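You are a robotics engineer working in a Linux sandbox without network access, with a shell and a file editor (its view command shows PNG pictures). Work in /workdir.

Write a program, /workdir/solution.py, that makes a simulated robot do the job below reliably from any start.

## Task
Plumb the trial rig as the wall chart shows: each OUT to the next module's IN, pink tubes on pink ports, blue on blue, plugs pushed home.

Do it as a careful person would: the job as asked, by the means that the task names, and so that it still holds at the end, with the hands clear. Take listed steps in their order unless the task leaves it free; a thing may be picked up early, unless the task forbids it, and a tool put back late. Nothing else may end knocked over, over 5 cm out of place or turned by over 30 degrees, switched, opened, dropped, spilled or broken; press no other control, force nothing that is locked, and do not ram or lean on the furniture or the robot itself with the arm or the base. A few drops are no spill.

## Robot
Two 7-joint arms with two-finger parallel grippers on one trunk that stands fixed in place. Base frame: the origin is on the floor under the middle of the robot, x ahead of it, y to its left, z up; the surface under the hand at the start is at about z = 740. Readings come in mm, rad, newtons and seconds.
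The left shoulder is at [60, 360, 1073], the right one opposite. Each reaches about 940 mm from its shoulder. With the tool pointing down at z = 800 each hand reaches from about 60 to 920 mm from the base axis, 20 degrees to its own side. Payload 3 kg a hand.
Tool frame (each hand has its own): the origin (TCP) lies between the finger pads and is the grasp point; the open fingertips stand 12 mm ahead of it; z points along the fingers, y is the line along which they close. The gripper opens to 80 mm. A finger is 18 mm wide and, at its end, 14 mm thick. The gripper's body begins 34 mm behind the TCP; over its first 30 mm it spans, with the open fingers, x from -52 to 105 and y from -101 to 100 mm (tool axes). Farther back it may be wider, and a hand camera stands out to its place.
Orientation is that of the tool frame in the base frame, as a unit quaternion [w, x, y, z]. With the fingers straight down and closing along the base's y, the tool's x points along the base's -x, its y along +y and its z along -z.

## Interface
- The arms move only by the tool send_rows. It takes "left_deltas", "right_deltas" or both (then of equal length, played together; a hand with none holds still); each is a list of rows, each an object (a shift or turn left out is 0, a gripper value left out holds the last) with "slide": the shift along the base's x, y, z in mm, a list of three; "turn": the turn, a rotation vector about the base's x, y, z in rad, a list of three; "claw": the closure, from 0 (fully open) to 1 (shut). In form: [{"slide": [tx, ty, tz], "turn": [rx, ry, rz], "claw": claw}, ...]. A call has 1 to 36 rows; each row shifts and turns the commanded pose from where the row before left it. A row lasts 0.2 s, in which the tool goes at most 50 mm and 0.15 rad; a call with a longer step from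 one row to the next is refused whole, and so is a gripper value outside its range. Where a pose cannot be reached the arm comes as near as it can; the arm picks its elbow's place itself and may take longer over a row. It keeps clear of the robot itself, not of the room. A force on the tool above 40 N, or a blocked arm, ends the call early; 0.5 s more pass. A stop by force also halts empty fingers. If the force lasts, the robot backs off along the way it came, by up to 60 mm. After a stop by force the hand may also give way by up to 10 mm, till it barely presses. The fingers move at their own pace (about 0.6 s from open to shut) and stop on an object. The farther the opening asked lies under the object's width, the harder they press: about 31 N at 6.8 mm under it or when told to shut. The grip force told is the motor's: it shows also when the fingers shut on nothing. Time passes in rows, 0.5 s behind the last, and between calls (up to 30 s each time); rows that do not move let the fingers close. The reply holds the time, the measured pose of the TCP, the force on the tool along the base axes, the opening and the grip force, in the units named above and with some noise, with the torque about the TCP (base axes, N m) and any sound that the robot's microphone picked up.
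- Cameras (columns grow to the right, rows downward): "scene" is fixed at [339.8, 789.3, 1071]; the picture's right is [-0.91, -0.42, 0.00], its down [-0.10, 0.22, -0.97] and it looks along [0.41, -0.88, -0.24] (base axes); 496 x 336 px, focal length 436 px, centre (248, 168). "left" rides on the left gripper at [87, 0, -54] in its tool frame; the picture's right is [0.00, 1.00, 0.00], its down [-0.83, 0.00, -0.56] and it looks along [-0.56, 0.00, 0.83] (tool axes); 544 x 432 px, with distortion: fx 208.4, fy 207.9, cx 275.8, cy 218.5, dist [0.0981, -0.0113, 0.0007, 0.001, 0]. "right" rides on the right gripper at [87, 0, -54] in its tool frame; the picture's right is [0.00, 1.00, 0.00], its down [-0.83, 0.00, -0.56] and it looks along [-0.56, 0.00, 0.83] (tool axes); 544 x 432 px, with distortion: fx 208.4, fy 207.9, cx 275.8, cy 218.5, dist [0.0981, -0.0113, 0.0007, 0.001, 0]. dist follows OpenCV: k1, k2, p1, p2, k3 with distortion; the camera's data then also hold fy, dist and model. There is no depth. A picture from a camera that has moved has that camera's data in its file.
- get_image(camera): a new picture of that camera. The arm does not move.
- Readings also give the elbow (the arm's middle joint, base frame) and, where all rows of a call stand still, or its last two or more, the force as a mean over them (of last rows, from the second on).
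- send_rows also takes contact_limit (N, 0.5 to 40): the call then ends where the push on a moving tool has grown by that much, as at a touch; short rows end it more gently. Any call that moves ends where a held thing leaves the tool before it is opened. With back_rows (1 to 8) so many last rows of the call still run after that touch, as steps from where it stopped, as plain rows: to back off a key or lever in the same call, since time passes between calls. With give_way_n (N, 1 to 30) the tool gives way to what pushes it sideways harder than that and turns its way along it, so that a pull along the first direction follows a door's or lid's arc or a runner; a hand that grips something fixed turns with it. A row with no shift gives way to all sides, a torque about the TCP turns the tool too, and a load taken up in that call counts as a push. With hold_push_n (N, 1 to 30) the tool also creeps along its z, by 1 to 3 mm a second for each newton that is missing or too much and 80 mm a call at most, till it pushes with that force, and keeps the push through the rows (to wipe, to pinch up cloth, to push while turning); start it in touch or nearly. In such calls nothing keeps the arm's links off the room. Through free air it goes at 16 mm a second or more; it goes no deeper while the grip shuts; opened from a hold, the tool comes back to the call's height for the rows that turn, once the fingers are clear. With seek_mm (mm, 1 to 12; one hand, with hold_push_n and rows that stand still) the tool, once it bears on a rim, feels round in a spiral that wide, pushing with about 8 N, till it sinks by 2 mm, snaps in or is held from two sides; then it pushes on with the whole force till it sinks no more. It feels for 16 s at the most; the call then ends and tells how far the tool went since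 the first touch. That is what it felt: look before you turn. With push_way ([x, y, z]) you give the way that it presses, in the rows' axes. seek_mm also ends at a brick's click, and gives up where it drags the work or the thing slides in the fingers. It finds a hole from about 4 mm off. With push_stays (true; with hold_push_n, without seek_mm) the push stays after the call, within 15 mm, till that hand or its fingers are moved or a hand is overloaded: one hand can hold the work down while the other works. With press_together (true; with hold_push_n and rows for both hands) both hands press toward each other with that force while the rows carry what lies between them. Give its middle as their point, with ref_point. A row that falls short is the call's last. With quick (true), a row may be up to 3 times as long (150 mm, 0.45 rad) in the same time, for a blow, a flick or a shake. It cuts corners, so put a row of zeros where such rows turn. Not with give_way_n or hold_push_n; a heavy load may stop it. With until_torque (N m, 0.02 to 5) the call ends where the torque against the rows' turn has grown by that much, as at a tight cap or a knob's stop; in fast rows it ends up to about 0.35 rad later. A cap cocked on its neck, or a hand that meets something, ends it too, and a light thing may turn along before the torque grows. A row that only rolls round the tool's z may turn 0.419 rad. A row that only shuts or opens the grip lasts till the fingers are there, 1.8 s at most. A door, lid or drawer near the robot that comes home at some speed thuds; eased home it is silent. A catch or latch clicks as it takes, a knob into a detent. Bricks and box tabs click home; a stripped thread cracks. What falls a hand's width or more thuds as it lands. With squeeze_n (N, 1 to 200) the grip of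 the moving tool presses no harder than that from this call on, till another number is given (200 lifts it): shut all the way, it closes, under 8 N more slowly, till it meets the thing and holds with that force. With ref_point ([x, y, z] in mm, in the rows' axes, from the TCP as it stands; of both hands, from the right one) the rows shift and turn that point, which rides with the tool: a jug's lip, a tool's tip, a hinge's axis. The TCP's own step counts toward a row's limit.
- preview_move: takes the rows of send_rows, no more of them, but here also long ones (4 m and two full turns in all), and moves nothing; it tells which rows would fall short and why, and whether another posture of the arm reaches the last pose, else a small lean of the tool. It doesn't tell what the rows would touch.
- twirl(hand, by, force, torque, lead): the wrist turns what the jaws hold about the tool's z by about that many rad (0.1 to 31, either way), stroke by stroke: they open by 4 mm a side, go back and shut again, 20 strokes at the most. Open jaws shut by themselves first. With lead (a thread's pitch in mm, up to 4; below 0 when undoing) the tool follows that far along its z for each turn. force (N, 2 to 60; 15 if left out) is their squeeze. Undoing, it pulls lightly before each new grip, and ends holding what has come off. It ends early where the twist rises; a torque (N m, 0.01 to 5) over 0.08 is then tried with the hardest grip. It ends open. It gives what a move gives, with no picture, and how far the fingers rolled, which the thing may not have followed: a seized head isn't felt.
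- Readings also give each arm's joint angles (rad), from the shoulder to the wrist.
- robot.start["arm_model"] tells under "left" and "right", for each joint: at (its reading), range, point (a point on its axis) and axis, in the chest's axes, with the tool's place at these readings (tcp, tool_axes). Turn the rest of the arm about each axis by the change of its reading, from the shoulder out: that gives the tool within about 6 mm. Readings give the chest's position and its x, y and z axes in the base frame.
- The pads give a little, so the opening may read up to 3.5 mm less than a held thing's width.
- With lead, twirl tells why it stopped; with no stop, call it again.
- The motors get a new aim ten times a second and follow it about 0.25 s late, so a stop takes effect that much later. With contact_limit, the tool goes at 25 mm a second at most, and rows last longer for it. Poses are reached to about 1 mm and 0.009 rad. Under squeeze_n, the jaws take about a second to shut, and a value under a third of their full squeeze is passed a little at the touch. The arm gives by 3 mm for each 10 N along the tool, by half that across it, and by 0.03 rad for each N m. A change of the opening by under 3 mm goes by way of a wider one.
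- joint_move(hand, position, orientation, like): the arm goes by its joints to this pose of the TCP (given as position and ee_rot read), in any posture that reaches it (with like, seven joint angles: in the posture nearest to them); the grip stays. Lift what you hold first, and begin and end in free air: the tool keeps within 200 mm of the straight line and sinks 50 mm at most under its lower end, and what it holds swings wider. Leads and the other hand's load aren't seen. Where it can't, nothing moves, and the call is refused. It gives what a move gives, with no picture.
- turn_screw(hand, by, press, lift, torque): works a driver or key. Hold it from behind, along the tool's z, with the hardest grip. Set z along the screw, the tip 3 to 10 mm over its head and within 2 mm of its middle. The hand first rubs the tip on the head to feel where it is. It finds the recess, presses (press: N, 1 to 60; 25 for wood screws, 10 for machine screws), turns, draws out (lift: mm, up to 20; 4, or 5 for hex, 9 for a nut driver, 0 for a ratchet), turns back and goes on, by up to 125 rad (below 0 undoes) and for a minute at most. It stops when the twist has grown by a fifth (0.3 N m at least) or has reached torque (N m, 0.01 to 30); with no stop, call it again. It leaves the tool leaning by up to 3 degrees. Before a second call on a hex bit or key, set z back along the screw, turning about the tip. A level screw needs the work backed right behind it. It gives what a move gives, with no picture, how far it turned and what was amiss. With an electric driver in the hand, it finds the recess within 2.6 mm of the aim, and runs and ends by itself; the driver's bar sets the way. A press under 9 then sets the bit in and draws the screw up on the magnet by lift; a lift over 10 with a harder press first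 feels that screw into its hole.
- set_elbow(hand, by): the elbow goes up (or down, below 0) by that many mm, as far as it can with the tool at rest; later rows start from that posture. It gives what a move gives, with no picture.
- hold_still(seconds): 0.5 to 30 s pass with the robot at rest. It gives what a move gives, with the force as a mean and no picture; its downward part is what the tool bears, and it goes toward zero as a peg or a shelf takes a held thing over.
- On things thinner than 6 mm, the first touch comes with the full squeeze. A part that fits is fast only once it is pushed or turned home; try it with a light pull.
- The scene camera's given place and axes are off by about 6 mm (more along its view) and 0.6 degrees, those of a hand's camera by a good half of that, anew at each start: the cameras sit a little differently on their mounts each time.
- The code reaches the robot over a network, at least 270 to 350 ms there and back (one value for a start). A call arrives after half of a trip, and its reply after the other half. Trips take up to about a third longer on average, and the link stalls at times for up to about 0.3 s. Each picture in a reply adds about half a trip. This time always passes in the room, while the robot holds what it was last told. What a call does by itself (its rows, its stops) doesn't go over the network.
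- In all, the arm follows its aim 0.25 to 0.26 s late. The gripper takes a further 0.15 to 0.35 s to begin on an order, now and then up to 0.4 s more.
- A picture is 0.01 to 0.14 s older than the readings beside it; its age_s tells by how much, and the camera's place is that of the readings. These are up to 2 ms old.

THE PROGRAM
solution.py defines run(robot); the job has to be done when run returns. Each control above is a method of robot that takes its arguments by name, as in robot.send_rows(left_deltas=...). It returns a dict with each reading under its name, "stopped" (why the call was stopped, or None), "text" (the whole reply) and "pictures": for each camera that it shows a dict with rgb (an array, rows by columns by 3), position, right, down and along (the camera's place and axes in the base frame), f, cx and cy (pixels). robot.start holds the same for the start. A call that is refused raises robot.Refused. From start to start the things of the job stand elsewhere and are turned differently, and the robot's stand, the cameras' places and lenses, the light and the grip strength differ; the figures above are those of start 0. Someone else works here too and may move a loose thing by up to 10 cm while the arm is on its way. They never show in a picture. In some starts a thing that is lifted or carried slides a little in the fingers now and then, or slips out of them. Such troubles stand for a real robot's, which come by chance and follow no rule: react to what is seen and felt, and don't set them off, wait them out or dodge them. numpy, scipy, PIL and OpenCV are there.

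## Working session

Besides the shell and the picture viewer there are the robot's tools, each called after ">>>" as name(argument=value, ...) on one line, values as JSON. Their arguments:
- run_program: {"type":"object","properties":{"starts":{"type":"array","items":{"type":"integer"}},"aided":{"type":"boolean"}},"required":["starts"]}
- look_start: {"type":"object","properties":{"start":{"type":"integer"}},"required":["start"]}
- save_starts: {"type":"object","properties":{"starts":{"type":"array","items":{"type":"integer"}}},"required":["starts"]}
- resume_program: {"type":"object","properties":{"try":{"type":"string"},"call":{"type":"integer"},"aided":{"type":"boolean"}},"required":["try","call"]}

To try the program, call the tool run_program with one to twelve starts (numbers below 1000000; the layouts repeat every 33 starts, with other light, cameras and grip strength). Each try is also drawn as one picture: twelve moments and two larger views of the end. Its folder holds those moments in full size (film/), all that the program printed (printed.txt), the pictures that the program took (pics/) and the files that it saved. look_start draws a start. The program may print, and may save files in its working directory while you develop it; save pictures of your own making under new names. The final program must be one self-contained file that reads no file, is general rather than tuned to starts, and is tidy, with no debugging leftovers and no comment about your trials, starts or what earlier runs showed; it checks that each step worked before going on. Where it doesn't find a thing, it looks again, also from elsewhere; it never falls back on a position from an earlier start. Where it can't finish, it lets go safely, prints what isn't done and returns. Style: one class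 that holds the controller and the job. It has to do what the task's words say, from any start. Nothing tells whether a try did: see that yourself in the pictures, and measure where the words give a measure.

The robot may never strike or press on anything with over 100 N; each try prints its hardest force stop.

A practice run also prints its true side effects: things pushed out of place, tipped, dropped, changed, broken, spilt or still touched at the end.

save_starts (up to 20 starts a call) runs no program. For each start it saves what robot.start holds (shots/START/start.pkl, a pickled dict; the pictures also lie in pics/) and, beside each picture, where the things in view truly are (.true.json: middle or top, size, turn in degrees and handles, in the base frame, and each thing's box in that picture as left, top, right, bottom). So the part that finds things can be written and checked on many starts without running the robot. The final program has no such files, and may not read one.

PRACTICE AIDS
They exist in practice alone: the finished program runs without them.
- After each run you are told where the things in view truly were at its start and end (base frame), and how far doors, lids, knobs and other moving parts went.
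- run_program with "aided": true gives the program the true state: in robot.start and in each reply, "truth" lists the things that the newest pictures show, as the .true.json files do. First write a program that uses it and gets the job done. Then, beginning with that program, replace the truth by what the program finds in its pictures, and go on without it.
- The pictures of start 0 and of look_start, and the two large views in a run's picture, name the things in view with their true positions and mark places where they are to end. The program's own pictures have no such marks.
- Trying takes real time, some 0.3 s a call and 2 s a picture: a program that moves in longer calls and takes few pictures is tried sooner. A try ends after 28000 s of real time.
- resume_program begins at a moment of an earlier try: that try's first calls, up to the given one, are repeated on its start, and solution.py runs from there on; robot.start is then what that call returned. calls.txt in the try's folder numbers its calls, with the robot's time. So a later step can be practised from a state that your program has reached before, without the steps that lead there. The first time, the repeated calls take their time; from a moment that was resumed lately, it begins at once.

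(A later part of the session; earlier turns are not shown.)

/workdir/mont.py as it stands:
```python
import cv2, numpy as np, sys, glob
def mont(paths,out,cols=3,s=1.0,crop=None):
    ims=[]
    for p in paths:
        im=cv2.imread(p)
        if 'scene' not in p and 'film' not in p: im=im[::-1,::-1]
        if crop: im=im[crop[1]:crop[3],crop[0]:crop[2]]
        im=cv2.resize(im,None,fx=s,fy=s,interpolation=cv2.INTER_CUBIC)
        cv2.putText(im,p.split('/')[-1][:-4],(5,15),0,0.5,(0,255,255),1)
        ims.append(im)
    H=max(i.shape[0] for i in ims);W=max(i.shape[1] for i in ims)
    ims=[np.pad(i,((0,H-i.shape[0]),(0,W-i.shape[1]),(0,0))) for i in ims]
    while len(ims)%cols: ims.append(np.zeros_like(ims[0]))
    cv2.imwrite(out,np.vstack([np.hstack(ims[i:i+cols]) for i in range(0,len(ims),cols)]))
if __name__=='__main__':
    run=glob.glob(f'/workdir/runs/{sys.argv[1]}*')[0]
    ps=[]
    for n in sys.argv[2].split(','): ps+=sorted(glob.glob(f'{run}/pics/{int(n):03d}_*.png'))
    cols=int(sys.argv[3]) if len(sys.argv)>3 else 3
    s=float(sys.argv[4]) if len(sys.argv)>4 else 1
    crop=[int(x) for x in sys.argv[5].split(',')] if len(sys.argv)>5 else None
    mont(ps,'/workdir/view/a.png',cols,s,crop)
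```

>>> run_program(starts=[21,22,25,27,28,29,30,31,32,55,62,14], aided=true)

```text
start 21: the program ran to its end; ended at 1050 s after 502 calls; force stops 1, the hardest at 40 N; side effects: none; picture: runs/020_start21/film.png
truly, at the start (base frame, mm): pink jumper tube middle [622.0, 295.0, 743.0]; pink luer plug middle [703.0, 271.0, 746.0], turned -129.0 degrees; pink luer plug middle [678.0, 241.0, 746.0], turned -129.0 degrees; blue jumper tube middle [606.0, 128.0, 745.0]; blue luer plug middle [681.0, 162.0, 746.0], turned -79.0 degrees; blue luer plug middle [687.0, 124.0, 747.0], turned -79.0 degrees; pink jumper tube middle [593.0, 80.0, 744.0]; pink luer plug middle [674.0, 81.0, 746.0], turned -103.0 degrees; pink luer plug middle [667.0, 45.0, 746.0], turned -101.0 degrees; blue jumper tube middle [586.0, -18.0, 743.0]; blue luer plug middle [665.0, 1.0, 746.0], turned -90.0 degrees; blue luer plug middle [665.0, -38.0, 746.0], turned -90.0 degrees; pink jumper tube middle [582.0, -75.0, 743.0]; pink luer plug middle [663.0, -82.0, 746.0], turned -109.0 degrees; pink luer plug middle [651.0, -119.0, 746.0], turned -109.0 degrees; blue jumper tube middle [556.0, -136.0, 743.0]
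truly, at the end (base frame, mm): pink jumper tube middle [660.0, 137.0, 772.0]; pink luer plug middle [731.0, 191.0, 785.0], turned -83.0 degrees; pink luer plug middle [740.0, 114.0, 785.0], turned -84.0 degrees; blue jumper tube middle [710.0, -297.0, 774.0]; blue luer plug middle [782.0, -250.0, 785.0], turned -83.0 degrees; blue luer plug middle [791.0, -328.0, 785.0], turned -83.0 degrees; pink jumper tube middle [714.0, -332.0, 775.0]; pink luer plug middle [795.0, -362.0, 785.0], turned -83.0 degrees; blue jumper tube middle [662.0, 109.0, 773.0]; blue luer plug middle [735.0, 156.0, 785.0], turned -83.0 degrees; blue luer plug middle [744.0, 79.0, 785.0], turned -83.0 degrees; pink jumper tube middle [680.0, -38.0, 774.0]; pink luer plug middle [752.0, 9.0, 785.0], turned -83.0 degrees; pink luer plug middle [761.0, -68.0, 785.0], turned -83.0 degrees; blue jumper tube middle [676.0, -3.0, 773.0]; blue luer plug middle [748.0, 44.0, 785.0], turned -83.0 degrees
Ports 9 and 12: the jumper's other plug lies badly.
Ports 9 and 12: the jumper's other plug lies badly.
All plugs are home.

start 22: the program ran to its end; ended at 3328 s after 1615 calls; force stops 0; side effects: none; picture: runs/020_start22/film.png
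truly, at the start (base frame, mm): pink jumper tube middle [669.0, 346.0, 743.0]; pink luer plug middle [751.0, 332.0, 746.0], turned -117.0 degrees; pink luer plug middle [733.0, 297.0, 746.0], turned -117.0 degrees; blue jumper tube middle [541.0, 193.0, 743.0]; blue luer plug middle [620.0, 214.0, 746.0], turned -88.0 degrees; blue luer plug middle [621.0, 175.0, 746.0], turned -88.0 degrees; pink jumper tube middle [603.0, 108.0, 743.0]; pink luer plug middle [680.0, 134.0, 746.0], turned -85.0 degrees; pink luer plug middle [683.0, 95.0, 746.0], turned -85.0 degrees; blue jumper tube middle [597.0, 27.0, 743.0]; blue luer plug middle [672.0, 58.0, 746.0], turned -81.0 degrees; blue luer plug middle [678.0, 20.0, 746.0], turned -81.0 degrees; pink jumper tube middle [550.0, -46.0, 743.0]; pink luer plug middle [627.0, -17.0, 746.0], turned -83.0 degrees; pink luer plug middle [631.0, -55.0, 746.0], turned -83.0 degrees; blue jumper tube middle [570.0, -129.0, 743.0]
truly, at the end (base frame, mm): pink jumper tube middle [682.0, -286.0, 757.0]; pink luer plug middle [742.0, -353.0, 746.0], turned -125.0 degrees; blue jumper tube middle [646.0, 139.0, 773.0]; blue luer plug middle [719.0, 185.0, 785.0], turned -83.0 degrees; blue luer plug middle [727.0, 108.0, 785.0], turned -84.0 degrees; pink jumper tube middle [643.0, 174.0, 772.0]; pink luer plug middle [715.0, 220.0, 785.0], turned -83.0 degrees; pink luer plug middle [723.0, 142.0, 785.0], turned -84.0 degrees; blue jumper tube middle [676.0, -138.0, 771.0]; blue luer plug middle [751.0, -109.0, 785.0], turned -84.0 degrees; blue luer plug middle [756.0, -152.0, 785.0], turned -83.0 degrees; pink jumper tube middle [662.0, -9.0, 773.0]; pink luer plug middle [735.0, 38.0, 785.0], turned -83.0 degrees; pink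 luer plug middle [744.0, -40.0, 785.0], turned -84.0 degrees; blue jumper tube middle [659.0, 26.0, 773.0]; blue luer plug middle [731.0, 73.0, 785.0], turned -83.0 degrees
Ports 14 and 16: the fingers came down on something.
Ports 14 and 16: the fingers came down on something.
Ports 14 and 16: the fingers came down on something.
Ports 14 and 16: the fingers came down on something.
Ports 14 and 16: the fingers came down on something.
Ports 14 and 16: the fingers came down on something.
Ports 14 and 16: the fingers came down on something.
Ports 14 and 16: the fingers came down on something.
Ports 14 and 16: the fingers came down on something.
Ports 14 and 16: the fingers came down on something.
Ports 14 and 16: the fingers came down on something.
Ports 14 and 16: the fingers came down on something.
Ports 14 and 16: the fingers came down on something.
Ports 14 and 16: the fingers came down on something.
Ports 14 and 16: the fingers came down on something.
Ports 14 and 16: the fingers came down on something.
Ports 14 and 16: the fingers came down on something.
Ports 14 and 16: the fingers came down on something.
Ports 14 and 16: the fingers came down on something.
Ports 14 and 16: the fingers came down on something.
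Ports 14 and 16: the fingers came down on something.
Ports 14 and 16: the fingers came down on something.
Ports 14 and 16: the fingers came down on something.
Ports 14 and 16: the fingers came down on something.
Ports 14 and 16: the fingers came down on something.
Ports 14 and 16: the fingers came down on something.
Ports 14 and 16: the jumper's other plug was not found.
Ports 14 and 16: the jumper's other plug was not found.
Ports 14 and 16: the jumper's other plug was not found.
Ports 14 and 16: the jumper's other plug was not found.
Ports 14 and 16: the jumper's other plug was not found.
Ports 14 and 16: the jumper's other plug was not found.
Ports 14 and 16: the jumper's other plug was not found.
Ports 14 and 16: the jumper's other plug was not found.
Ports 14 and 16: the jumper's other plug was not found.
Ports 14 and 16: the jumper's other plug was not found.
Ports 14 and 16: the jumper's other plug was not found.
Ports 14 and 16: the jumper's other plug was not found.
Ports 14 and 16: the jumper's other plug was not found.
Ports 14 and 16: the jumper's other plug was not found.
Ports 14 and 16: the jumper's other plug was not found.
Ports 14 and 16: the jumper's other plug was not found.
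Not done: no plug is home in ports 16.

start 25: the program ran to its end; ended at 1047 s after 502 calls; force stops 1, the hardest at 40 N; side effects: none; picture: runs/020_start25/film.png
truly, at the start (base frame, mm): pink jumper tube middle [608.0, 280.0, 743.0]; pink luer plug middle [690.0, 276.0, 746.0], turned -107.0 degrees; pink luer plug middle [678.0, 239.0, 746.0], turned -107.0 degrees; blue jumper tube middle [614.0, 109.0, 743.0]; blue luer plug middle [678.0, 149.0, 746.0], turned -58.0 degrees; blue luer plug middle [698.0, 116.0, 746.0], turned -58.0 degrees; pink jumper tube middle [558.0, 65.0, 744.0]; pink luer plug middle [640.0, 71.0, 746.0], turned -99.0 degrees; pink luer plug middle [633.0, 33.0, 747.0], turned -100.0 degrees; blue jumper tube middle [626.0, 32.0, 743.0]; blue luer plug middle [696.0, 74.0, 746.0], turned -73.0 degrees; blue luer plug middle [708.0, 37.0, 746.0], turned -73.0 degrees; pink jumper tube middle [558.0, -134.0, 743.0]; pink luer plug middle [628.0, -92.0, 746.0], turned -73.0 degrees; pink luer plug middle [639.0, -129.0, 746.0], turned -73.0 degrees; blue jumper tube middle [621.0, -161.0, 743.0]
truly, at the end (base frame, mm): pink jumper tube middle [734.0, 204.0, 773.0]; pink luer plug middle [815.0, 233.0, 785.0], turned -96.0 degrees; pink luer plug middle [806.0, 156.0, 785.0], turned -97.0 degrees; blue jumper tube middle [720.0, 68.0, 773.0]; blue luer plug middle [798.0, 86.0, 785.0], turned -96.0 degrees; blue luer plug middle [789.0, 9.0, 785.0], turned -97.0 degrees; pink jumper tube middle [712.0, 23.0, 775.0]; pink luer plug middle [794.0, 51.0, 785.0], turned -96.0 degrees; pink luer plug middle [785.0, -26.0, 785.0], turned -97.0 degrees; blue jumper tube middle [729.0, 169.0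, 773.0]; blue luer plug middle [811.0, 198.0, 785.0], turned -96.0 degrees; blue luer plug middle [802.0, 121.0, 785.0], turned -97.0 degrees; pink jumper tube middle [701.0, -108.0, 771.0]; pink luer plug middle [781.0, -61.0, 785.0], turned -96.0 degrees; pink luer plug middle [768.0, -173.0, 785.0], turned -96.0 degrees; blue jumper tube middle [696.0, -117.0, 776.0]
All plugs are home.

start 27: the program ran to its end; ended at 1099 s after 524 calls; force stops 0; side effects: none; picture: runs/020_start27/film.png
truly, at the start (base frame, mm): pink jumper tube middle [653.0, 325.0, 743.0]; pink luer plug middle [729.0, 355.0, 746.0], turned -82.0 degrees; pink luer plug middle [735.0, 316.0, 746.0], turned -82.0 degrees; blue jumper tube middle [555.0, 174.0, 743.0]; blue luer plug middle [635.0, 190.0, 746.0], turned -93.0 degrees; blue luer plug middle [633.0, 152.0, 746.0], turned -92.0 degrees; pink jumper tube middle [673.0, 156.0, 743.0]; pink luer plug middle [747.0, 187.0, 746.0], turned -74.0 degrees; pink luer plug middle [757.0, 150.0, 746.0], turned -74.0 degrees; blue jumper tube middle [612.0, 116.0, 743.0]; blue luer plug middle [693.0, 92.0, 746.0], turned -129.0 degrees; blue luer plug middle [668.0, 62.0, 746.0], turned -129.0 degrees; pink jumper tube middle [642.0, 15.0, 743.0]; pink luer plug middle [721.0, 33.0, 746.0], turned -91.0 degrees; pink luer plug middle [721.0, -6.0, 746.0], turned -91.0 degrees; blue jumper tube middle [626.0, -45.0, 743.0]
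truly, at the end (base frame, mm): pink jumper tube middle [705.0, 269.0, 773.0]; pink luer plug middle [782.0, 307.0, 785.0], turned -90.0 degrees; pink luer plug middle [782.0, 229.0, 785.0], turned -90.0 degrees; blue jumper tube middle [705.0, 234.0, 774.0]; blue luer plug middle [782.0, 272.0, 785.0], turned -90.0 degrees; blue luer plug middle [783.0, 194.0, 785.0], turned -90.0 degrees; pink jumper tube middle [708.0, -205.0, 776.0]; pink luer plug middle [785.0, -172.0, 785.0], turned -90.0 degrees; pink luer plug middle [785.0, -250.0, 785.0], turned -90.0 degrees; blue jumper tube middle [707.0, -55.0, 777.0]; blue luer plug middle [784.0, -24.0, 785.0], turned -90.0 degrees; blue luer plug middle [784.0, -67.0, 785.0], turned -90.0 degrees; pink jumper tube middle [706.0, 86.0, 773.0]; pink luer plug middle [783.0, 124.0, 785.0], turned -89.0 degrees; pink luer plug middle [783.0, 46.0, 785.0], turned -90.0 degrees; blue jumper tube middle [706.0, 121.0, 773.0]
Ports 9 and 12: the fingers came down on something.
All plugs are home.

start 28: the program ran to its end; ended at 883 s after 430 calls; force stops 0; side effects: none; picture: runs/020_start28/film.png
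truly, at the start (base frame, mm): pink jumper tube middle [630.0, 204.0, 743.0]; pink luer plug middle [711.0, 216.0, 746.0], turned -96.0 degrees; pink luer plug middle [707.0, 177.0, 746.0], turned -96.0 degrees; blue jumper tube middle [587.0, 90.0, 743.0]; blue luer plug middle [669.0, 85.0, 746.0], turned -107.0 degrees; blue luer plug middle [657.0, 48.0, 746.0], turned -107.0 degrees; pink jumper tube middle [649.0, 2.0, 743.0]; pink luer plug middle [728.0, 22.0, 746.0], turned -90.0 degrees; pink luer plug middle [728.0, -18.0, 746.0], turned -90.0 degrees; blue jumper tube middle [641.0, -80.0, 743.0]; blue luer plug middle [718.0, -53.0, 746.0], turned -85.0 degrees; blue luer plug middle [722.0, -92.0, 746.0], turned -85.0 degrees; pink jumper tube middle [627.0, -175.0, 743.0]; pink luer plug middle [698.0, -135.0, 746.0], turned -74.0 degrees; pink luer plug middle [709.0, -172.0, 746.0], turned -74.0 degrees; blue jumper tube middle [626.0, -231.0, 743.0]
truly, at the end (base frame, mm): pink jumper tube middle [684.0, -318.0, 775.0]; pink luer plug middle [757.0, -366.0, 785.0], turned -96.0 degrees; blue jumper tube middle [732.0, 123.0, 773.0]; blue luer plug middle [812.0, 153.0, 785.0], turned -96.0 degrees; blue luer plug middle [804.0, 76.0, 785.0], turned -97.0 degrees; pink jumper tube middle [735.0, 158.0, 773.0]; pink luer plug middle [816.0, 188.0, 785.0], turned -96.0 degrees; pink luer plug middle [808.0, 111.0, 785.0], turned -97.0 degrees; blue jumper tube middle [720.0, 11.0, 773.0]; blue luer plug middle [800.0, 41.0, 785.0], turned -96.0 degrees; blue luer plug middle [792.0, -37.0, 785.0], turned -96.0 degrees; pink jumper tube middle [716.0, -24.0, 774.0]; pink luer plug middle [797.0, 6.0, 785.0], turned -96.0 degrees; pink luer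 plug middle [788.0, -71.0, 785.0], turned -96.0 degrees; blue jumper tube middle [701.0, -154.0, 774.0]; blue luer plug middle [781.0, -141.0, 785.0], turned -96.0 degrees
All plugs are home.

start 29: the program ran to its end; ended at 6116 s after 3071 calls; force stops 4, the hardest at 40 N; side effects: none; picture: runs/020_start29/film.png
truly, at the start (base frame, mm): pink jumper tube middle [552.0, 269.0, 743.0]; pink luer plug middle [627.0, 237.0, 746.0], turned -127.0 degrees; pink luer plug middle [603.0, 206.0, 746.0], turned -127.0 degrees; blue jumper tube middle [628.0, 173.0, 743.0]; blue luer plug middle [711.0, 182.0, 746.0], turned -103.0 degrees; blue luer plug middle [702.0, 144.0, 746.0], turned -103.0 degrees; pink jumper tube middle [597.0, 102.0, 743.0]; pink luer plug middle [676.0, 79.0, 746.0], turned -120.0 degrees; pink luer plug middle [656.0, 46.0, 746.0], turned -120.0 degrees; blue jumper tube middle [644.0, 1.0, 743.0]; blue luer plug middle [716.0, 39.0, 746.0], turned -76.0 degrees; blue luer plug middle [726.0, 1.0, 746.0], turned -76.0 degrees; pink jumper tube middle [618.0, -81.0, 743.0]; pink luer plug middle [692.0, -46.0, 746.0], turned -78.0 degrees; pink luer plug middle [700.0, -84.0, 746.0], turned -78.0 degrees; blue jumper tube middle [556.0, -161.0, 743.0]
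truly, at the end (base frame, mm): pink jumper tube middle [680.0, -47.0, 774.0]; pink luer plug middle [757.0, -8.0, 785.0], turned -89.0 degrees; pink luer plug middle [758.0, -85.0, 785.0], turned -90.0 degrees; blue jumper tube middle [680.0, -16.0, 773.0]; blue luer plug middle [757.0, 27.0, 785.0], turned -89.0 degrees; blue luer plug middle [757.0, -50.0, 785.0], turned -90.0 degrees; pink jumper tube middle [678.0, 136.0, 773.0]; pink luer plug middle [755.0, 176.0, 785.0], turned -89.0 degrees; pink luer plug middle [756.0, 98.0, 785.0], turned -89.0 degrees; blue jumper tube middle [678.0, 101.0, 774.0]; blue luer plug middle [755.0, 140.0, 785.0], turned -89.0 degrees; blue luer plug middle [756.0, 63.0, 785.0], turned -90.0 degrees; pink jumper tube middle [684.0, -177.0, 775.0]; pink luer plug middle [758.0, -121.0, 785.0], turned -89.0 degrees; pink luer plug middle [760.0, -233.0, 785.0], turned -90.0 degrees; blue jumper tube middle [681.0, -177.0, 772.0]
Ports 14 and 16: the bench could not be cleared.
Ports 14 and 16: the bench could not be cleared.
Ports 14 and 16: the bench could not be cleared.
Ports 14 and 16: the bench could not be cleared.
Ports 14 and 16: the bench could not be cleared.
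Ports 14 and 16: the bench could not be cleared.
Ports 14 and 16: the bench could not be cleared.
Ports 14 and 16: the bench could not be cleared.
Not done: no plug is home in ports 14, 16.

start 30: the program ran to its end; ended at 1022 s after 501 calls; force stops 0; side effects: none; picture: runs/020_start30/film.png
truly, at the start (base frame, mm): pink jumper tube middle [602.0, 308.0, 743.0]; pink luer plug middle [675.0, 345.0, 746.0], turned -77.0 degrees; pink luer plug middle [683.0, 307.0, 746.0], turned -77.0 degrees; blue jumper tube middle [508.0, 167.0, 744.0]; blue luer plug middle [586.0, 193.0, 746.0], turned -85.0 degrees; blue luer plug middle [589.0, 154.0, 747.0], turned -85.0 degrees; pink jumper tube middle [586.0, 156.0, 743.0]; pink luer plug middle [664.0, 175.0, 746.0], turned -107.0 degrees; pink luer plug middle [653.0, 137.0, 746.0], turned -107.0 degrees; blue jumper tube middle [569.0, 68.0, 745.0]; blue luer plug middle [644.0, 98.0, 746.0], turned -84.0 degrees; blue luer plug middle [651.0, 63.0, 747.0], turned -80.0 degrees; pink jumper tube middle [576.0, 33.0, 743.0]; pink luer plug middle [657.0, 21.0, 746.0], turned -113.0 degrees; pink luer plug middle [642.0, -15.0, 746.0], turned -113.0 degrees; blue jumper tube middle [600.0, -69.0, 743.0]
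truly, at the end (base frame, mm): pink jumper tube middle [676.0, 112.0, 774.0]; pink luer plug middle [757.0, 141.0, 785.0], turned -96.0 degrees; pink luer plug middle [748.0, 64.0, 785.0], turned -97.0 degrees; blue jumper tube middle [692.0, 260.0, 773.0]; blue luer plug middle [773.0, 288.0, 785.0], turned -96.0 degrees; blue luer plug middle [765.0, 211.0, 785.0], turned -97.0 degrees; pink jumper tube middle [701.0, 277.0, 771.0]; pink luer plug middle [777.0, 323.0, 785.0], turned -96.0 degrees; pink luer plug middle [768.0, 246.0, 785.0], turned -98.0 degrees; blue jumper tube middle [680.0, 147.0, 774.0]; blue luer plug middle [761.0, 176.0, 785.0], turned -96.0 degrees; blue luer plug middle [752.0, 99.0, 785.0], turned -97.0 degrees; pink jumper tube middle [642.0, -182.0, 775.0]; pink luer plug middle [724.0, -153.0, 785.0], turned -96.0 degrees; pink luer plug middle [715.0, -230.0, 785.0], turned -97.0 degrees; blue jumper tube middle [660.0, -17.0, 775.0]
Ports 1 and 3: the jumper's other plug lies badly.
Ports 1 and 3: the jumper's other plug lies badly.
All plugs are home.

start 31: the program ran to its end; ended at 4108 s after 2516 calls; force stops 0; side effects: none; picture: runs/020_start31/film.png
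truly, at the start (base frame, mm): pink jumper tube middle [706.0, 272.0, 743.0]; pink luer plug middle [784.0, 296.0, 746.0], turned -87.0 degrees; pink luer plug middle [786.0, 257.0, 746.0], turned -87.0 degrees; blue jumper tube middle [533.0, 117.0, 743.0]; blue luer plug middle [614.0, 130.0, 746.0], turned -95.0 degrees; blue luer plug middle [611.0, 91.0, 746.0], turned -95.0 degrees; pink jumper tube middle [631.0, 88.0, 743.0]; pink luer plug middle [709.0, 113.0, 746.0], turned -86.0 degrees; pink luer plug middle [712.0, 74.0, 746.0], turned -86.0 degrees; blue jumper tube middle [610.0, 13.0, 743.0]; blue luer plug middle [691.0, 5.0, 746.0], turned -109.0 degrees; blue luer plug middle [678.0, -32.0, 746.0], turned -109.0 degrees; pink jumper tube middle [619.0, -89.0, 743.0]; pink luer plug middle [700.0, -78.0, 746.0], turned -96.0 degrees; pink luer plug middle [696.0, -117.0, 746.0], turned -96.0 degrees; blue jumper tube middle [545.0, -170.0, 743.0]
truly, at the end (base frame, mm): pink jumper tube middle [703.0, 174.0, 773.0]; pink luer plug middle [782.0, 207.0, 785.0], turned -93.0 degrees; pink luer plug middle [777.0, 130.0, 785.0], turned -94.0 degrees; blue jumper tube middle [700.0, 139.0, 773.0]; blue luer plug middle [780.0, 172.0, 785.0], turned -93.0 degrees; blue luer plug middle [775.0, 95.0, 785.0], turned -94.0 degrees; pink jumper tube middle [672.0, -304.0, 775.0]; pink luer plug middle [751.0, -271.0, 785.0], turned -93.0 degrees; pink luer plug middle [746.0, -349.0, 785.0], turned -94.0 degrees; blue jumper tube middle [693.0, 27.0, 773.0]; blue luer plug middle [773.0, 59.0, 785.0], turned -94.0 degrees; blue luer plug middle [768.0, -18.0, 785.0], turned -94.0 degrees; pink jumper tube middle [691.0, -9.0, 774.0]; pink luer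 plug middle [770.0, 25.0, 785.0], turned -93.0 degrees; pink luer plug middle [765.0, -53.0, 785.0], turned -94.0 degrees; blue jumper tube middle [304.0, 157.0, 743.0]
mper can be taken.
Ports 13 and 15: no blue jumper can be taken.
Ports 13 and 15: no blue jumper can be taken.
Ports 13 and 15: no blue jumper can be taken.
Ports 13 and 15: no blue jumper can be taken.
Ports 13 and 15: no blue jumper can be taken.
Ports 13 and 15: no blue jumper can be taken.
Ports 13 and 15: no blue jumper can be taken.
Ports 13 and 15: no blue jumper can be taken.
Ports 13 and 15: no blue jumper can be taken.
Ports 13 and 15: no blue jumper can be taken.
Ports 13 and 15: no blue jumper can be taken.
Ports 13 and 15: no blue jumper can be taken.
Ports 13 and 15: no blue jumper can be taken.
Ports 13 and 15: no blue jumper can be taken.
Ports 13 and 15: no blue jumper can be taken.
Ports 13 and 15: no blue jumper can be taken.
Ports 13 and 15: no blue jumper can be taken.
Ports 13 and 15: no blue jumper can be taken.
Ports 13 and 15: no blue jumper can be taken.
Ports 13 and 15: no blue jumper can be taken.
Ports 13 and 15: no blue jumper can be taken.
Ports 13 and 15: no blue jumper can be taken.
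Ports 13 and 15: no blue jumper can be taken.
Ports 13 and 15: no blue jumper can be taken.
Ports 13 and 15: no blue jumper can be taken.
Ports 13 and 15: no blue jumper can be taken.
Ports 13 and 15: no blue jumper can be taken.
Ports 13 and 15: no blue jumper can be taken.
Ports 13 and 15: no blue jumper can be taken.
Ports 13 and 15: no blue jumper can be taken.
Ports 13 and 15: no blue jumper can be taken.
Ports 13 and 15: no blue jumper can be taken.
Ports 13 and 15: no blue jumper can be taken.
Ports 13 and 15: no blue jumper can be taken.
Ports 13 and 15: no blue jumper can be taken.
Ports 13 and 15: no blue jumper can be taken.
Ports 13 and 15: no blue jumper can be taken.
Ports 13 and 15: no blue jumper can be taken.
Ports 13 and 15: no blue jumper can be taken.
Ports 13 and 15: no blue jumper can be taken.
Ports 13 and 15: no blue jumper can be taken.
Ports 13 and 15: no blue jumper can be taken.
Ports 13 and 15: no blue jumper can be taken.
Ports 13 and 15: no blue jumper can be taken.
Ports 13 and 15: no blue jumper can be taken.
Ports 13 and 15: no blue jumper can be taken.
Ports 13 and 15: no blue jumper can be taken.
Ports 13 and 15: no blue jumper can be taken.
Ports 13 and 15: no blue jumper can be taken.
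Ports 13 and 15: no blue jumper can be taken.
Ports 13 and 15: no blue jumper can be taken.
Ports 13 and 15: no blue jumper can be taken.
Ports 13 and 15: no blue jumper can be taken.
Not done: no plug is home in ports 13, 15.

start 32: the program ran to its end; ended at 1086 s after 510 calls; force stops 0; side effects: none; picture: runs/020_start32/film.png
truly, at the start (base frame, mm): pink jumper tube middle [603.0, 169.0, 743.0]; pink luer plug middle [663.0, 223.0, 746.0], turned -62.0 degrees; pink luer plug middle [682.0, 189.0, 746.0], turned -62.0 degrees; blue jumper tube middle [626.0, 115.0, 743.0]; blue luer plug middle [702.0, 143.0, 746.0], turned -84.0 degrees; blue luer plug middle [706.0, 104.0, 746.0], turned -84.0 degrees; pink jumper tube middle [563.0, 75.0, 744.0]; pink luer plug middle [646.0, 70.0, 746.0], turned -106.0 degrees; pink luer plug middle [632.0, 33.0, 747.0], turned -106.0 degrees; blue jumper tube middle [630.0, 29.0, 743.0]; blue luer plug middle [711.0, 15.0, 746.0], turned -114.0 degrees; blue luer plug middle [695.0, -21.0, 746.0], turned -113.0 degrees; pink jumper tube middle [590.0, -97.0, 743.0]; pink luer plug middle [668.0, -74.0, 746.0], turned -87.0 degrees; pink luer plug middle [670.0, -113.0, 746.0], turned -87.0 degrees; blue jumper tube middle [558.0, -194.0, 745.0]
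truly, at the end (base frame, mm): pink jumper tube middle [672.0, 171.0, 773.0]; pink luer plug middle [742.0, 221.0, 785.0], turned -80.0 degrees; pink luer plug middle [754.0, 144.0, 785.0], turned -81.0 degrees; blue jumper tube middle [697.0, 25.0, 770.0]; blue luer plug middle [766.0, 75.0, 785.0], turned -80.0 degrees; blue luer plug middle [779.0, -2.0, 785.0], turned -81.0 degrees; pink luer plug middle [832.0, -328.0, 785.0], turned -81.0 degrees; blue jumper tube middle [677.0, 137.0, 773.0]; blue luer plug middle [747.0, 187.0, 785.0], turned -80.0 degrees; blue luer plug middle [760.0, 110.0, 785.0], turned -81.0 degrees; pink jumper tube middle [702.0, -10.0, 774.0]; pink luer plug middle [772.0, 41.0, 785.0], turned -80.0 degrees; pink luer plug middle [784.0, -36.0, 785.0], turned -81.0 degrees; blue jumper tube middle [722.0, -139.0, 775.0]; blue luer plug middle [796.0, -105.0, 785.0], turned -81.0 degrees; blue luer plug middle [803.0, -148.0, 785.0], turned -81.0 degrees
All plugs are home.

start 55: the program ran to its end; ended at 3520 s after 1679 calls; force stops 0; side effects: fc gasket4 was pushed out of place; fc anode was pushed out of place; picture: runs/020_start55/film.png
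truly, at the start (base frame, mm): pink jumper tube middle [669.0, 346.0, 743.0]; pink luer plug middle [751.0, 332.0, 746.0], turned -117.0 degrees; pink luer plug middle [733.0, 297.0, 746.0], turned -117.0 degrees; blue jumper tube middle [541.0, 193.0, 743.0]; blue luer plug middle [620.0, 214.0, 746.0], turned -88.0 degrees; blue luer plug middle [621.0, 175.0, 746.0], turned -88.0 degrees; pink jumper tube middle [603.0, 108.0, 743.0]; pink luer plug middle [680.0, 134.0, 746.0], turned -85.0 degrees; pink luer plug middle [683.0, 95.0, 746.0], turned -85.0 degrees; blue jumper tube middle [597.0, 27.0, 743.0]; blue luer plug middle [672.0, 58.0, 746.0], turned -81.0 degrees; blue luer plug middle [678.0, 20.0, 746.0], turned -81.0 degrees; pink jumper tube middle [550.0, -46.0, 743.0]; pink luer plug middle [627.0, -17.0, 746.0], turned -83.0 degrees; pink luer plug middle [631.0, -55.0, 746.0], turned -83.0 degrees; blue jumper tube middle [570.0, -129.0, 743.0]
truly, at the end (base frame, mm): pink jumper tube middle [680.0, -280.0, 758.0]; pink luer plug middle [767.0, -256.0, 785.0], turned -84.0 degrees; pink luer plug middle [735.0, -349.0, 746.0], turned -128.0 degrees; blue jumper tube middle [676.0, -138.0, 774.0]; blue luer plug middle [751.0, -109.0, 785.0], turned -84.0 degrees; blue luer plug middle [756.0, -152.0, 785.0], turned -83.0 degrees; pink jumper tube middle [643.0, 174.0, 773.0]; pink luer plug middle [715.0, 220.0, 785.0], turned -83.0 degrees; pink luer plug middle [724.0, 142.0, 785.0], turned -84.0 degrees; blue jumper tube middle [646.0, 138.0, 773.0]; blue luer plug middle [719.0, 185.0, 785.0], turned -83.0 degrees; blue luer plug middle [728.0, 108.0, 785.0], turned -84.0 degrees; pink jumper tube middle [663.0, -9.0, 773.0];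 pink luer plug middle [735.0, 38.0, 785.0], turned -83.0 degrees; pink luer plug middle [744.0, -40.0, 785.0], turned -84.0 degrees; blue jumper tube middle [659.0, 27.0, 772.0]
Ports 14 and 16: the fingers came down on something.
Ports 14 and 16: the fingers came down on something.
Ports 14 and 16: the fingers came down on something.
Ports 14 and 16: the fingers came down on something.
Ports 14 and 16: the fingers came down on something.
Ports 14 and 16: the fingers came down on something.
Ports 14 and 16: the fingers came down on something.
Ports 14 and 16: the fingers came down on something.
Ports 14 and 16: the fingers came down on something.
Ports 14 and 16: the fingers came down on something.
Ports 14 and 16: the fingers came down on something.
Ports 14 and 16: the fingers came down on something.
Ports 14 and 16: the fingers came down on something.
Ports 14 and 16: the fingers came down on something.
Ports 14 and 16: the fingers came down on something.
Ports 14 and 16: the fingers came down on something.
Ports 14 and 16: the fingers came down on something.
Ports 14 and 16: the fingers came down on something.
Ports 14 and 16: the fingers came down on something.
Ports 14 and 16: the fingers came down on something.
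Ports 14 and 16: the fingers came down on something.
Ports 14 and 16: the fingers came down on something.
Ports 14 and 16: the fingers came down on something.
Ports 14 and 16: the fingers came down on something.
Ports 14 and 16: the fingers came down on something.
Ports 14 and 16: the fingers came down on something.
Ports 14 and 16: the fingers came down on something.
Ports 14 and 16: the fingers came down on something.
Ports 14 and 16: the fingers came down on something.
Ports 14 and 16: the fingers came down on something.
Ports 14 and 16: the fingers came down on something.
Ports 14 and 16: the fingers came down on something.
Ports 14 and 16: the fingers came down on something.
Ports 14 and 16: the fingers came down on something.
Ports 14 and 16: the fingers came down on something.
Ports 14 and 16: the fingers came down on something.
Ports 14 and 16: the fingers came down on something.
Ports 14 and 16: the fingers came down on something.
Ports 14 and 16: the fingers came down on something.
Ports 14 and 16: the fingers came down on something.
Ports 14 and 16: the fingers came down on something.
Ports 14 and 16: the fingers came down on something.
Not done: no plug is home in ports 16.

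start 62: the program ran to its end; ended at 6300 s after 3058 calls; force stops 6, the hardest at 40 N; side effects: none; picture: runs/020_start62/film.png
truly, at the start (base frame, mm): pink jumper tube middle [552.0, 269.0, 743.0]; pink luer plug middle [627.0, 237.0, 746.0], turned -127.0 degrees; pink luer plug middle [603.0, 206.0, 746.0], turned -127.0 degrees; blue jumper tube middle [628.0, 173.0, 743.0]; blue luer plug middle [711.0, 181.0, 746.0], turned -103.0 degrees; blue luer plug middle [702.0, 143.0, 746.0], turned -103.0 degrees; pink jumper tube middle [597.0, 102.0, 743.0]; pink luer plug middle [676.0, 79.0, 746.0], turned -120.0 degrees; pink luer plug middle [656.0, 45.0, 746.0], turned -120.0 degrees; blue jumper tube middle [644.0, 1.0, 743.0]; blue luer plug middle [716.0, 39.0, 746.0], turned -76.0 degrees; blue luer plug middle [726.0, 1.0, 746.0], turned -76.0 degrees; pink jumper tube middle [618.0, -81.0, 743.0]; pink luer plug middle [692.0, -46.0, 746.0], turned -78.0 degrees; pink luer plug middle [700.0, -84.0, 746.0], turned -78.0 degrees; blue jumper tube middle [556.0, -161.0, 743.0]
truly, at the end (base frame, mm): pink jumper tube middle [684.0, -177.0, 774.0]; pink luer plug middle [758.0, -121.0, 785.0], turned -89.0 degrees; pink luer plug middle [760.0, -234.0, 785.0], turned -90.0 degrees; blue jumper tube middle [680.0, -17.0, 773.0]; blue luer plug middle [757.0, 27.0, 785.0], turned -89.0 degrees; blue luer plug middle [758.0, -51.0, 785.0], turned -90.0 degrees; pink jumper tube middle [678.0, 136.0, 773.0]; pink luer plug middle [755.0, 175.0, 785.0], turned -89.0 degrees; pink luer plug middle [756.0, 97.0, 785.0], turned -90.0 degrees; blue jumper tube middle [679.0, 101.0, 773.0]; blue luer plug middle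 [755.0, 140.0, 785.0], turned -89.0 degrees; blue luer plug middle [756.0, 62.0, 785.0], turned -90.0 degrees; pink jumper tube middle [680.0, -47.0, 774.0]; pink luer plug middle [757.0, -8.0, 785.0], turned -89.0 degrees; pink luer plug middle [758.0, -86.0, 785.0], turned -90.0 degrees; blue jumper tube middle [683.0, -308.0, 775.0]
Ports 14 and 16: the bench could not be cleared.
Ports 14 and 16: the bench could not be cleared.
Ports 14 and 16: the bench could not be cleared.
Ports 14 and 16: the bench could not be cleared.
Ports 14 and 16: the bench could not be cleared.
Ports 14 and 16: the bench could not be cleared.
Ports 14 and 16: the bench could not be cleared.
Ports 14 and 16: the bench could not be cleared.
Not done: no plug is home in ports 14, 16.

start 14: the program ran to its end; ended at 3981 s after 1868 calls; force stops 0; side effects: none; picture: runs/020_start14/film.png
truly, at the start (base frame, mm): pink jumper tube middle [614.0, 238.0, 743.0]; pink luer plug middle [682.0, 284.0, 746.0], turned -70.0 degrees; pink luer plug middle [695.0, 248.0, 746.0], turned -70.0 degrees; blue jumper tube middle [609.0, 173.0, 743.0]; blue luer plug middle [684.0, 206.0, 746.0], turned -80.0 degrees; blue luer plug middle [690.0, 168.0, 746.0], turned -80.0 degrees; pink jumper tube middle [638.0, 21.0, 743.0]; pink luer plug middle [703.0, 71.0, 746.0], turned -67.0 degrees; pink luer plug middle [719.0, 35.0, 746.0], turned -67.0 degrees; blue jumper tube middle [560.0, -47.0, 743.0]; blue luer plug middle [626.0, 2.0, 746.0], turned -67.0 degrees; blue luer plug middle [641.0, -34.0, 746.0], turned -67.0 degrees; pink jumper tube middle [644.0, -16.0, 749.0]; pink luer plug middle [725.0, -6.0, 746.0], turned -103.0 degrees; pink luer plug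 middle [716.0, -44.0, 746.0], turned -103.0 degrees; blue jumper tube middle [619.0, -143.0, 743.0]
truly, at the end (base frame, mm): pink jumper tube middle [698.0, -34.0, 773.0]; pink luer plug middle [772.0, 11.0, 785.0], turned -84.0 degrees; pink luer plug middle [779.0, -67.0, 785.0], turned -85.0 degrees; blue jumper tube middle [723.0, -295.0, 773.0]; blue luer plug middle [804.0, -327.0, 785.0], turned -85.0 degrees; pink jumper tube middle [726.0, -329.0, 773.0]; pink luer plug middle [807.0, -361.0, 785.0], turned -85.0 degrees; blue jumper tube middle [684.0, 113.0, 775.0]; blue luer plug middle [758.0, 158.0, 785.0], turned -84.0 degrees; blue luer plug middle [765.0, 81.0, 785.0], turned -85.0 degrees; pink jumper tube middle [683.0, 141.0, 775.0]; pink luer plug middle [754.0, 193.0, 785.0], turned -84.0 degrees; pink luer plug middle [762.0, 115.0, 785.0], turned -85.0 degrees; blue jumper tube middle [695.0, 0.0, 773.0]; blue luer plug middle [769.0, 45.0, 785.0], turned -84.0 degrees; blue luer plug middle [776.0, -32.0, 785.0], turned -85.0 degrees
Ports 9 and 12: the jumper's other plug lies badly.
Ports 9 and 12: the jumper's other plug lies badly.
Ports 9 and 12: the jumper's other plug lies badly.
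Ports 9 and 12: the jumper's other plug lies badly.
Ports 9 and 12: the jumper's other plug lies badly.
Ports 9 and 12: the jumper's other plug lies badly.
Ports 9 and 12: the jumper's other plug lies badly.
Ports 9 and 12: the jumper's other plug lies badly.
Ports 9 and 12: the jumper's other plug lies badly.
Ports 9 and 12: the jumper's other plug lies badly.
Ports 9 and 12: the jumper's other plug lies badly.
Ports 9 and 12: the jumper's other plug lies badly.
Ports 9 and 12: the fingers came down on something.
Ports 13 and 15: the tube is no longer where it was.
Ports 9 and 12: the jumper's other plug lies badly.
Ports 9 and 12: the jumper's other plug lies badly.
Ports 9 and 12: the jumper's other plug lies badly.
Ports 9 and 12: the jumper's other plug lies badly.
Ports 9 and 12: the jumper's other plug lies badly.
Ports 9 and 12: the jumper's other plug lies badly.
Ports 9 and 12: the jumper slipped in the fingers.
Ports 9 and 12: the fingers did not get a proper hold.
Ports 9 and 12: the fingers did not get a proper hold.
Ports 9 and 12: the fingers did not get a proper hold.
Ports 9 and 12: the fingers did not get a proper hold.
Ports 9 and 12: the fingers did not get a proper hold.
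Ports 9 and 12: the jumper's other plug lies badly.
Ports 9 and 12: the jumper's other plug lies badly.
Ports 9 and 12: the jumper's other plug lies badly.
Ports 9 and 12: the jumper's other plug lies badly.
Ports 9 and 12: the jumper's other plug lies badly.
Ports 9 and 12: the jumper's other plug lies badly.
Ports 9 and 12: the jumper's other plug lies badly.
Ports 9 and 12: the jumper's other plug lies badly.
Ports 9 and 12: the jumper's other plug lies badly.
Ports 9 and 12: the jumper's other plug lies badly.
Ports 9 and 12: the jumper's other plug lies badly.
Ports 9 and 12: the jumper's other plug lies badly.
Ports 9 and 12: the jumper's other plug lies badly.
Ports 9 and 12: the jumper's other plug lies badly.
Ports 9 and 12: the jumper's other plug lies badly.
Ports 9 and 12: the jumper's other plug lies badly.
Ports 9 and 12: the jumper's other plug lies badly.
Ports 9 and 12: the jumper's other plug lies badly.
Not done: no plug is home in ports 12.
```

```bash
cd /workdir; f(){ awk "/CONNECT $2/{f=1} f" runs/020_start$1/log.txt | grep -v '^  #.* t[0-9]' | grep -v 'img left' | grep -v ends | head -$3 | cut -c1-150; }; f 22 13 45; echo; f 29 13 22
```

```text
CONNECT 13 15
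  #407 img right
  #410 img right
  survey [('p', 2, 318, 359)]
  #415 img right
   plug (pink a317 o274 h6 yaw-16 p-0 m0.89) err [0.1 0.  0.7] -0 tilt/roll [-13.1   0. ] gap 18.5
   touch [-0.4  1.2 -0.4] True
   eased [ 0.3  0.5 -0.4]
   gap 11.3
  #424 img right
   held [-4.5 -0.   8.4] -> [-4.  -0.   7.8] pitch 0.19 1.9 0.96 ['true [-4.3  0.2  8.5] tilt 90']
   insert 13 [ 9.7  0.  -1.4] heard: snap
  #431 img right
  other ['(pink a573 o50 h6 yaw-46 p-0 m0.91)']
  #433 img right
   plug (pink a573 o50 h6 yaw-45 p-0 m0.91) err [-0.2 -0.3  0.7] -2 tilt/roll [-13.    5.1] gap 26.42
   touch [0.3 0.3 5.7] True
   swept [-6.5 16.2  1.3]
TROUBLE 13 15 the fingers came down on something
  #443 img right
  #446 img right
  other ['(pink a572 o47 h6 yaw-44 p-0 m0.91)']
  #448 img right
   plug (pink a572 o47 h6 yaw-44 p-0 m0.91) err [-0.7 -0.   0.7] -1 tilt/roll [-13.    5.1] gap 26.42
   touch [-0.  -0.4  5.7] True
   swept [-7.1 16.7  1.4]
TROUBLE 13 15 the fingers came down on something
  #458 img right
   gap 11.1
  #470 img right
   held [-5.  -0.   8.6] -> [-4.7 -0.   8.2] pitch 0.11 2.22 0.95 ['true [-5.   0.3  9.2] tilt 90']
   insert 13 [ 9.1  0.3 -0. ] heard: snap
  #477 img right
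  other ['(pink a571 o47 h6 yaw-43 p-0 m0.92)']
  #479 img right
   plug (pink a572 o46 h6 yaw-43 p-0 m0.91) err [0.2 0.3 0.7] -1 tilt/roll [-13.    5.1] gap 26.42
   touch [-0.7  0.4  5.8] True
   swept [-6.1 15.8  1.3]
TROUBLE 13 15 the fingers came down on something
  #489 img right
  #492 img right
  other ['(pink a570 o45 h6 yaw-41 p-0 m0.92)']
  #494 img right
   plug (pink a570 o45 h6 yaw-42 p-0 m0.91) err [-0.7 -0.4  0.7] -1 tilt/roll [-13.    5.1] gap 25.54
   touch [0.1 0.8 5.3] True

CONNECT 13 15
  #502 img right
  #505 img right
  survey []
  #510 img right
  #513 img right
  survey []
  #518 img right
  #521 img right
  survey [('p', 2, 263, 383)]
  park 0.81 [404.  -85.5 752.7] -> [400.   0.] 1.0
  #526 img right
   ridge 2.78 1.5
   touch [ 0.4  0.8 -0.3] False
   eased [0.8 1.  0.2]
   gap 3.2
  #538 img right
  #541 img right
  survey [('p', 2, 202, 384)]
  park 0.1 [404.5 -22.9 752.7] -> [400.  40.] -1.0
  #546 img right
   ridge 2.54 -2.5
```

```bash
cd /workdir && cat vm.py; awk "/CONNECT 13/{f=1} f" runs/020_start22/log.txt | sed -n '38,66p' | cut -c1-170; python3 vm.py 020_start22 431,433,446,448 2 1.3
```

```text
import sys,glob
from mont import mont
d=glob.glob(f'/workdir/runs/{sys.argv[1]}*')[0]
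ps=[f'{d}/v{int(n):03d}.png' for n in sys.argv[2].split(',')]
crop=[int(x) for x in sys.argv[5].split(',')] if len(sys.argv)>5 else None
mont(ps,'/workdir/view/a.png',int(sys.argv[3]) if len(sys.argv)>3 else 3,float(sys.argv[4]) if len(sys.argv)>4 else 1,crop)
  #433 img right
   plug (pink a573 o50 h6 yaw-45 p-0 m0.91) err [-0.2 -0.3  0.7] -2 tilt/roll [-13.    5.1] gap 26.42
  #434 t903 r [729.9, -353.6, 769.7] F[0.2, 0.4, -0.5] g26.8
  #435 t905 r [730.7, -352.8, 762.2] F[0.2, -0.7, 0.7] g26.8 stopped in row 6 (right hand): the force on the tool changed by as much as was asked; the 
   touch [0.3 0.3 5.7] True
  #436 t906 r [730.7, -352.8, 762.2] F[0.4, -0.3, 0.4] g26.8
  #437 t908 r [730.7, -352.8, 762.2] F[0.8, 0.0, -0.9] g15.0
  #438 t911 r [724.2, -336.6, 763.5] F[-0.1, 0.4, 0.0] g15.0
   swept [-6.5 16.2  1.3]
TROUBLE 13 15 the fingers came down on something
  #439 t912 r [724.1, -336.5, 763.5] F[0.5, 0.3, 0.5] g18.7
  #440 t914 r [724.5, -336.6, 890.8] F[0.9, -0.9, 0.2] g18.7
  #441 t918 l [710.3, 87.7, 907.7] F[-0.8, 0.3, -0.4] g80.0 r [740.5, -208.9, 908.0] F[-0.2, -1.0, -0.4] g79.7
  #442 img left
  #443 img right
  ends [9.8, 9.8, 10.0, 9.8, 9.5, 9.8, 9.8, 9.8, 9.5, 9.8, 10.2, 9.8, 9.2, 9.5, 9.5, None] 
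  #444 t923 l [429.1, 501.1, 1019.9] F[0.9, 0.5, -0.8] g80.0
  #445 t926 r [735.7, -355.2, 869.9] F[1.0, -0.1, 0.8] g79.7
  #446 img right
  other ['(pink a572 o47 h6 yaw-44 p-0 m0.91)']
  #447 t930 r [733.4, -351.3, 797.0] F[0.4, -0.6, -0.3] g26.2
  #448 img right
   plug (pink a572 o47 h6 yaw-44 p-0 m0.91) err [-0.7 -0.   0.7] -1 tilt/roll [-13.    5.1] gap 26.42
  #449 t932 r [732.8, -351.5, 770.7] F[0.3, 0.4, -1.0] g26.2
  #450 t934 r [732.8, -352.3, 762.2] F[-0.4, -1.1, 0.4] g26.2 stopped in row 6 (right hand): the force on the tool changed by as much as was asked; the 
   touch [-0.  -0.4  5.7] True
  #451 t936 r [732.8, -352.4, 763.3] F[0.2, 0.2, 0.8] g26.2
  #452 t937 r [732.8, -352.4, 763.2] F[-1.0, 0.0, 0.5] g15.2
  #453 t940 r [725.7, -335.6, 763.6] F[-0.1, -0.9, 0.7] g15.2
```

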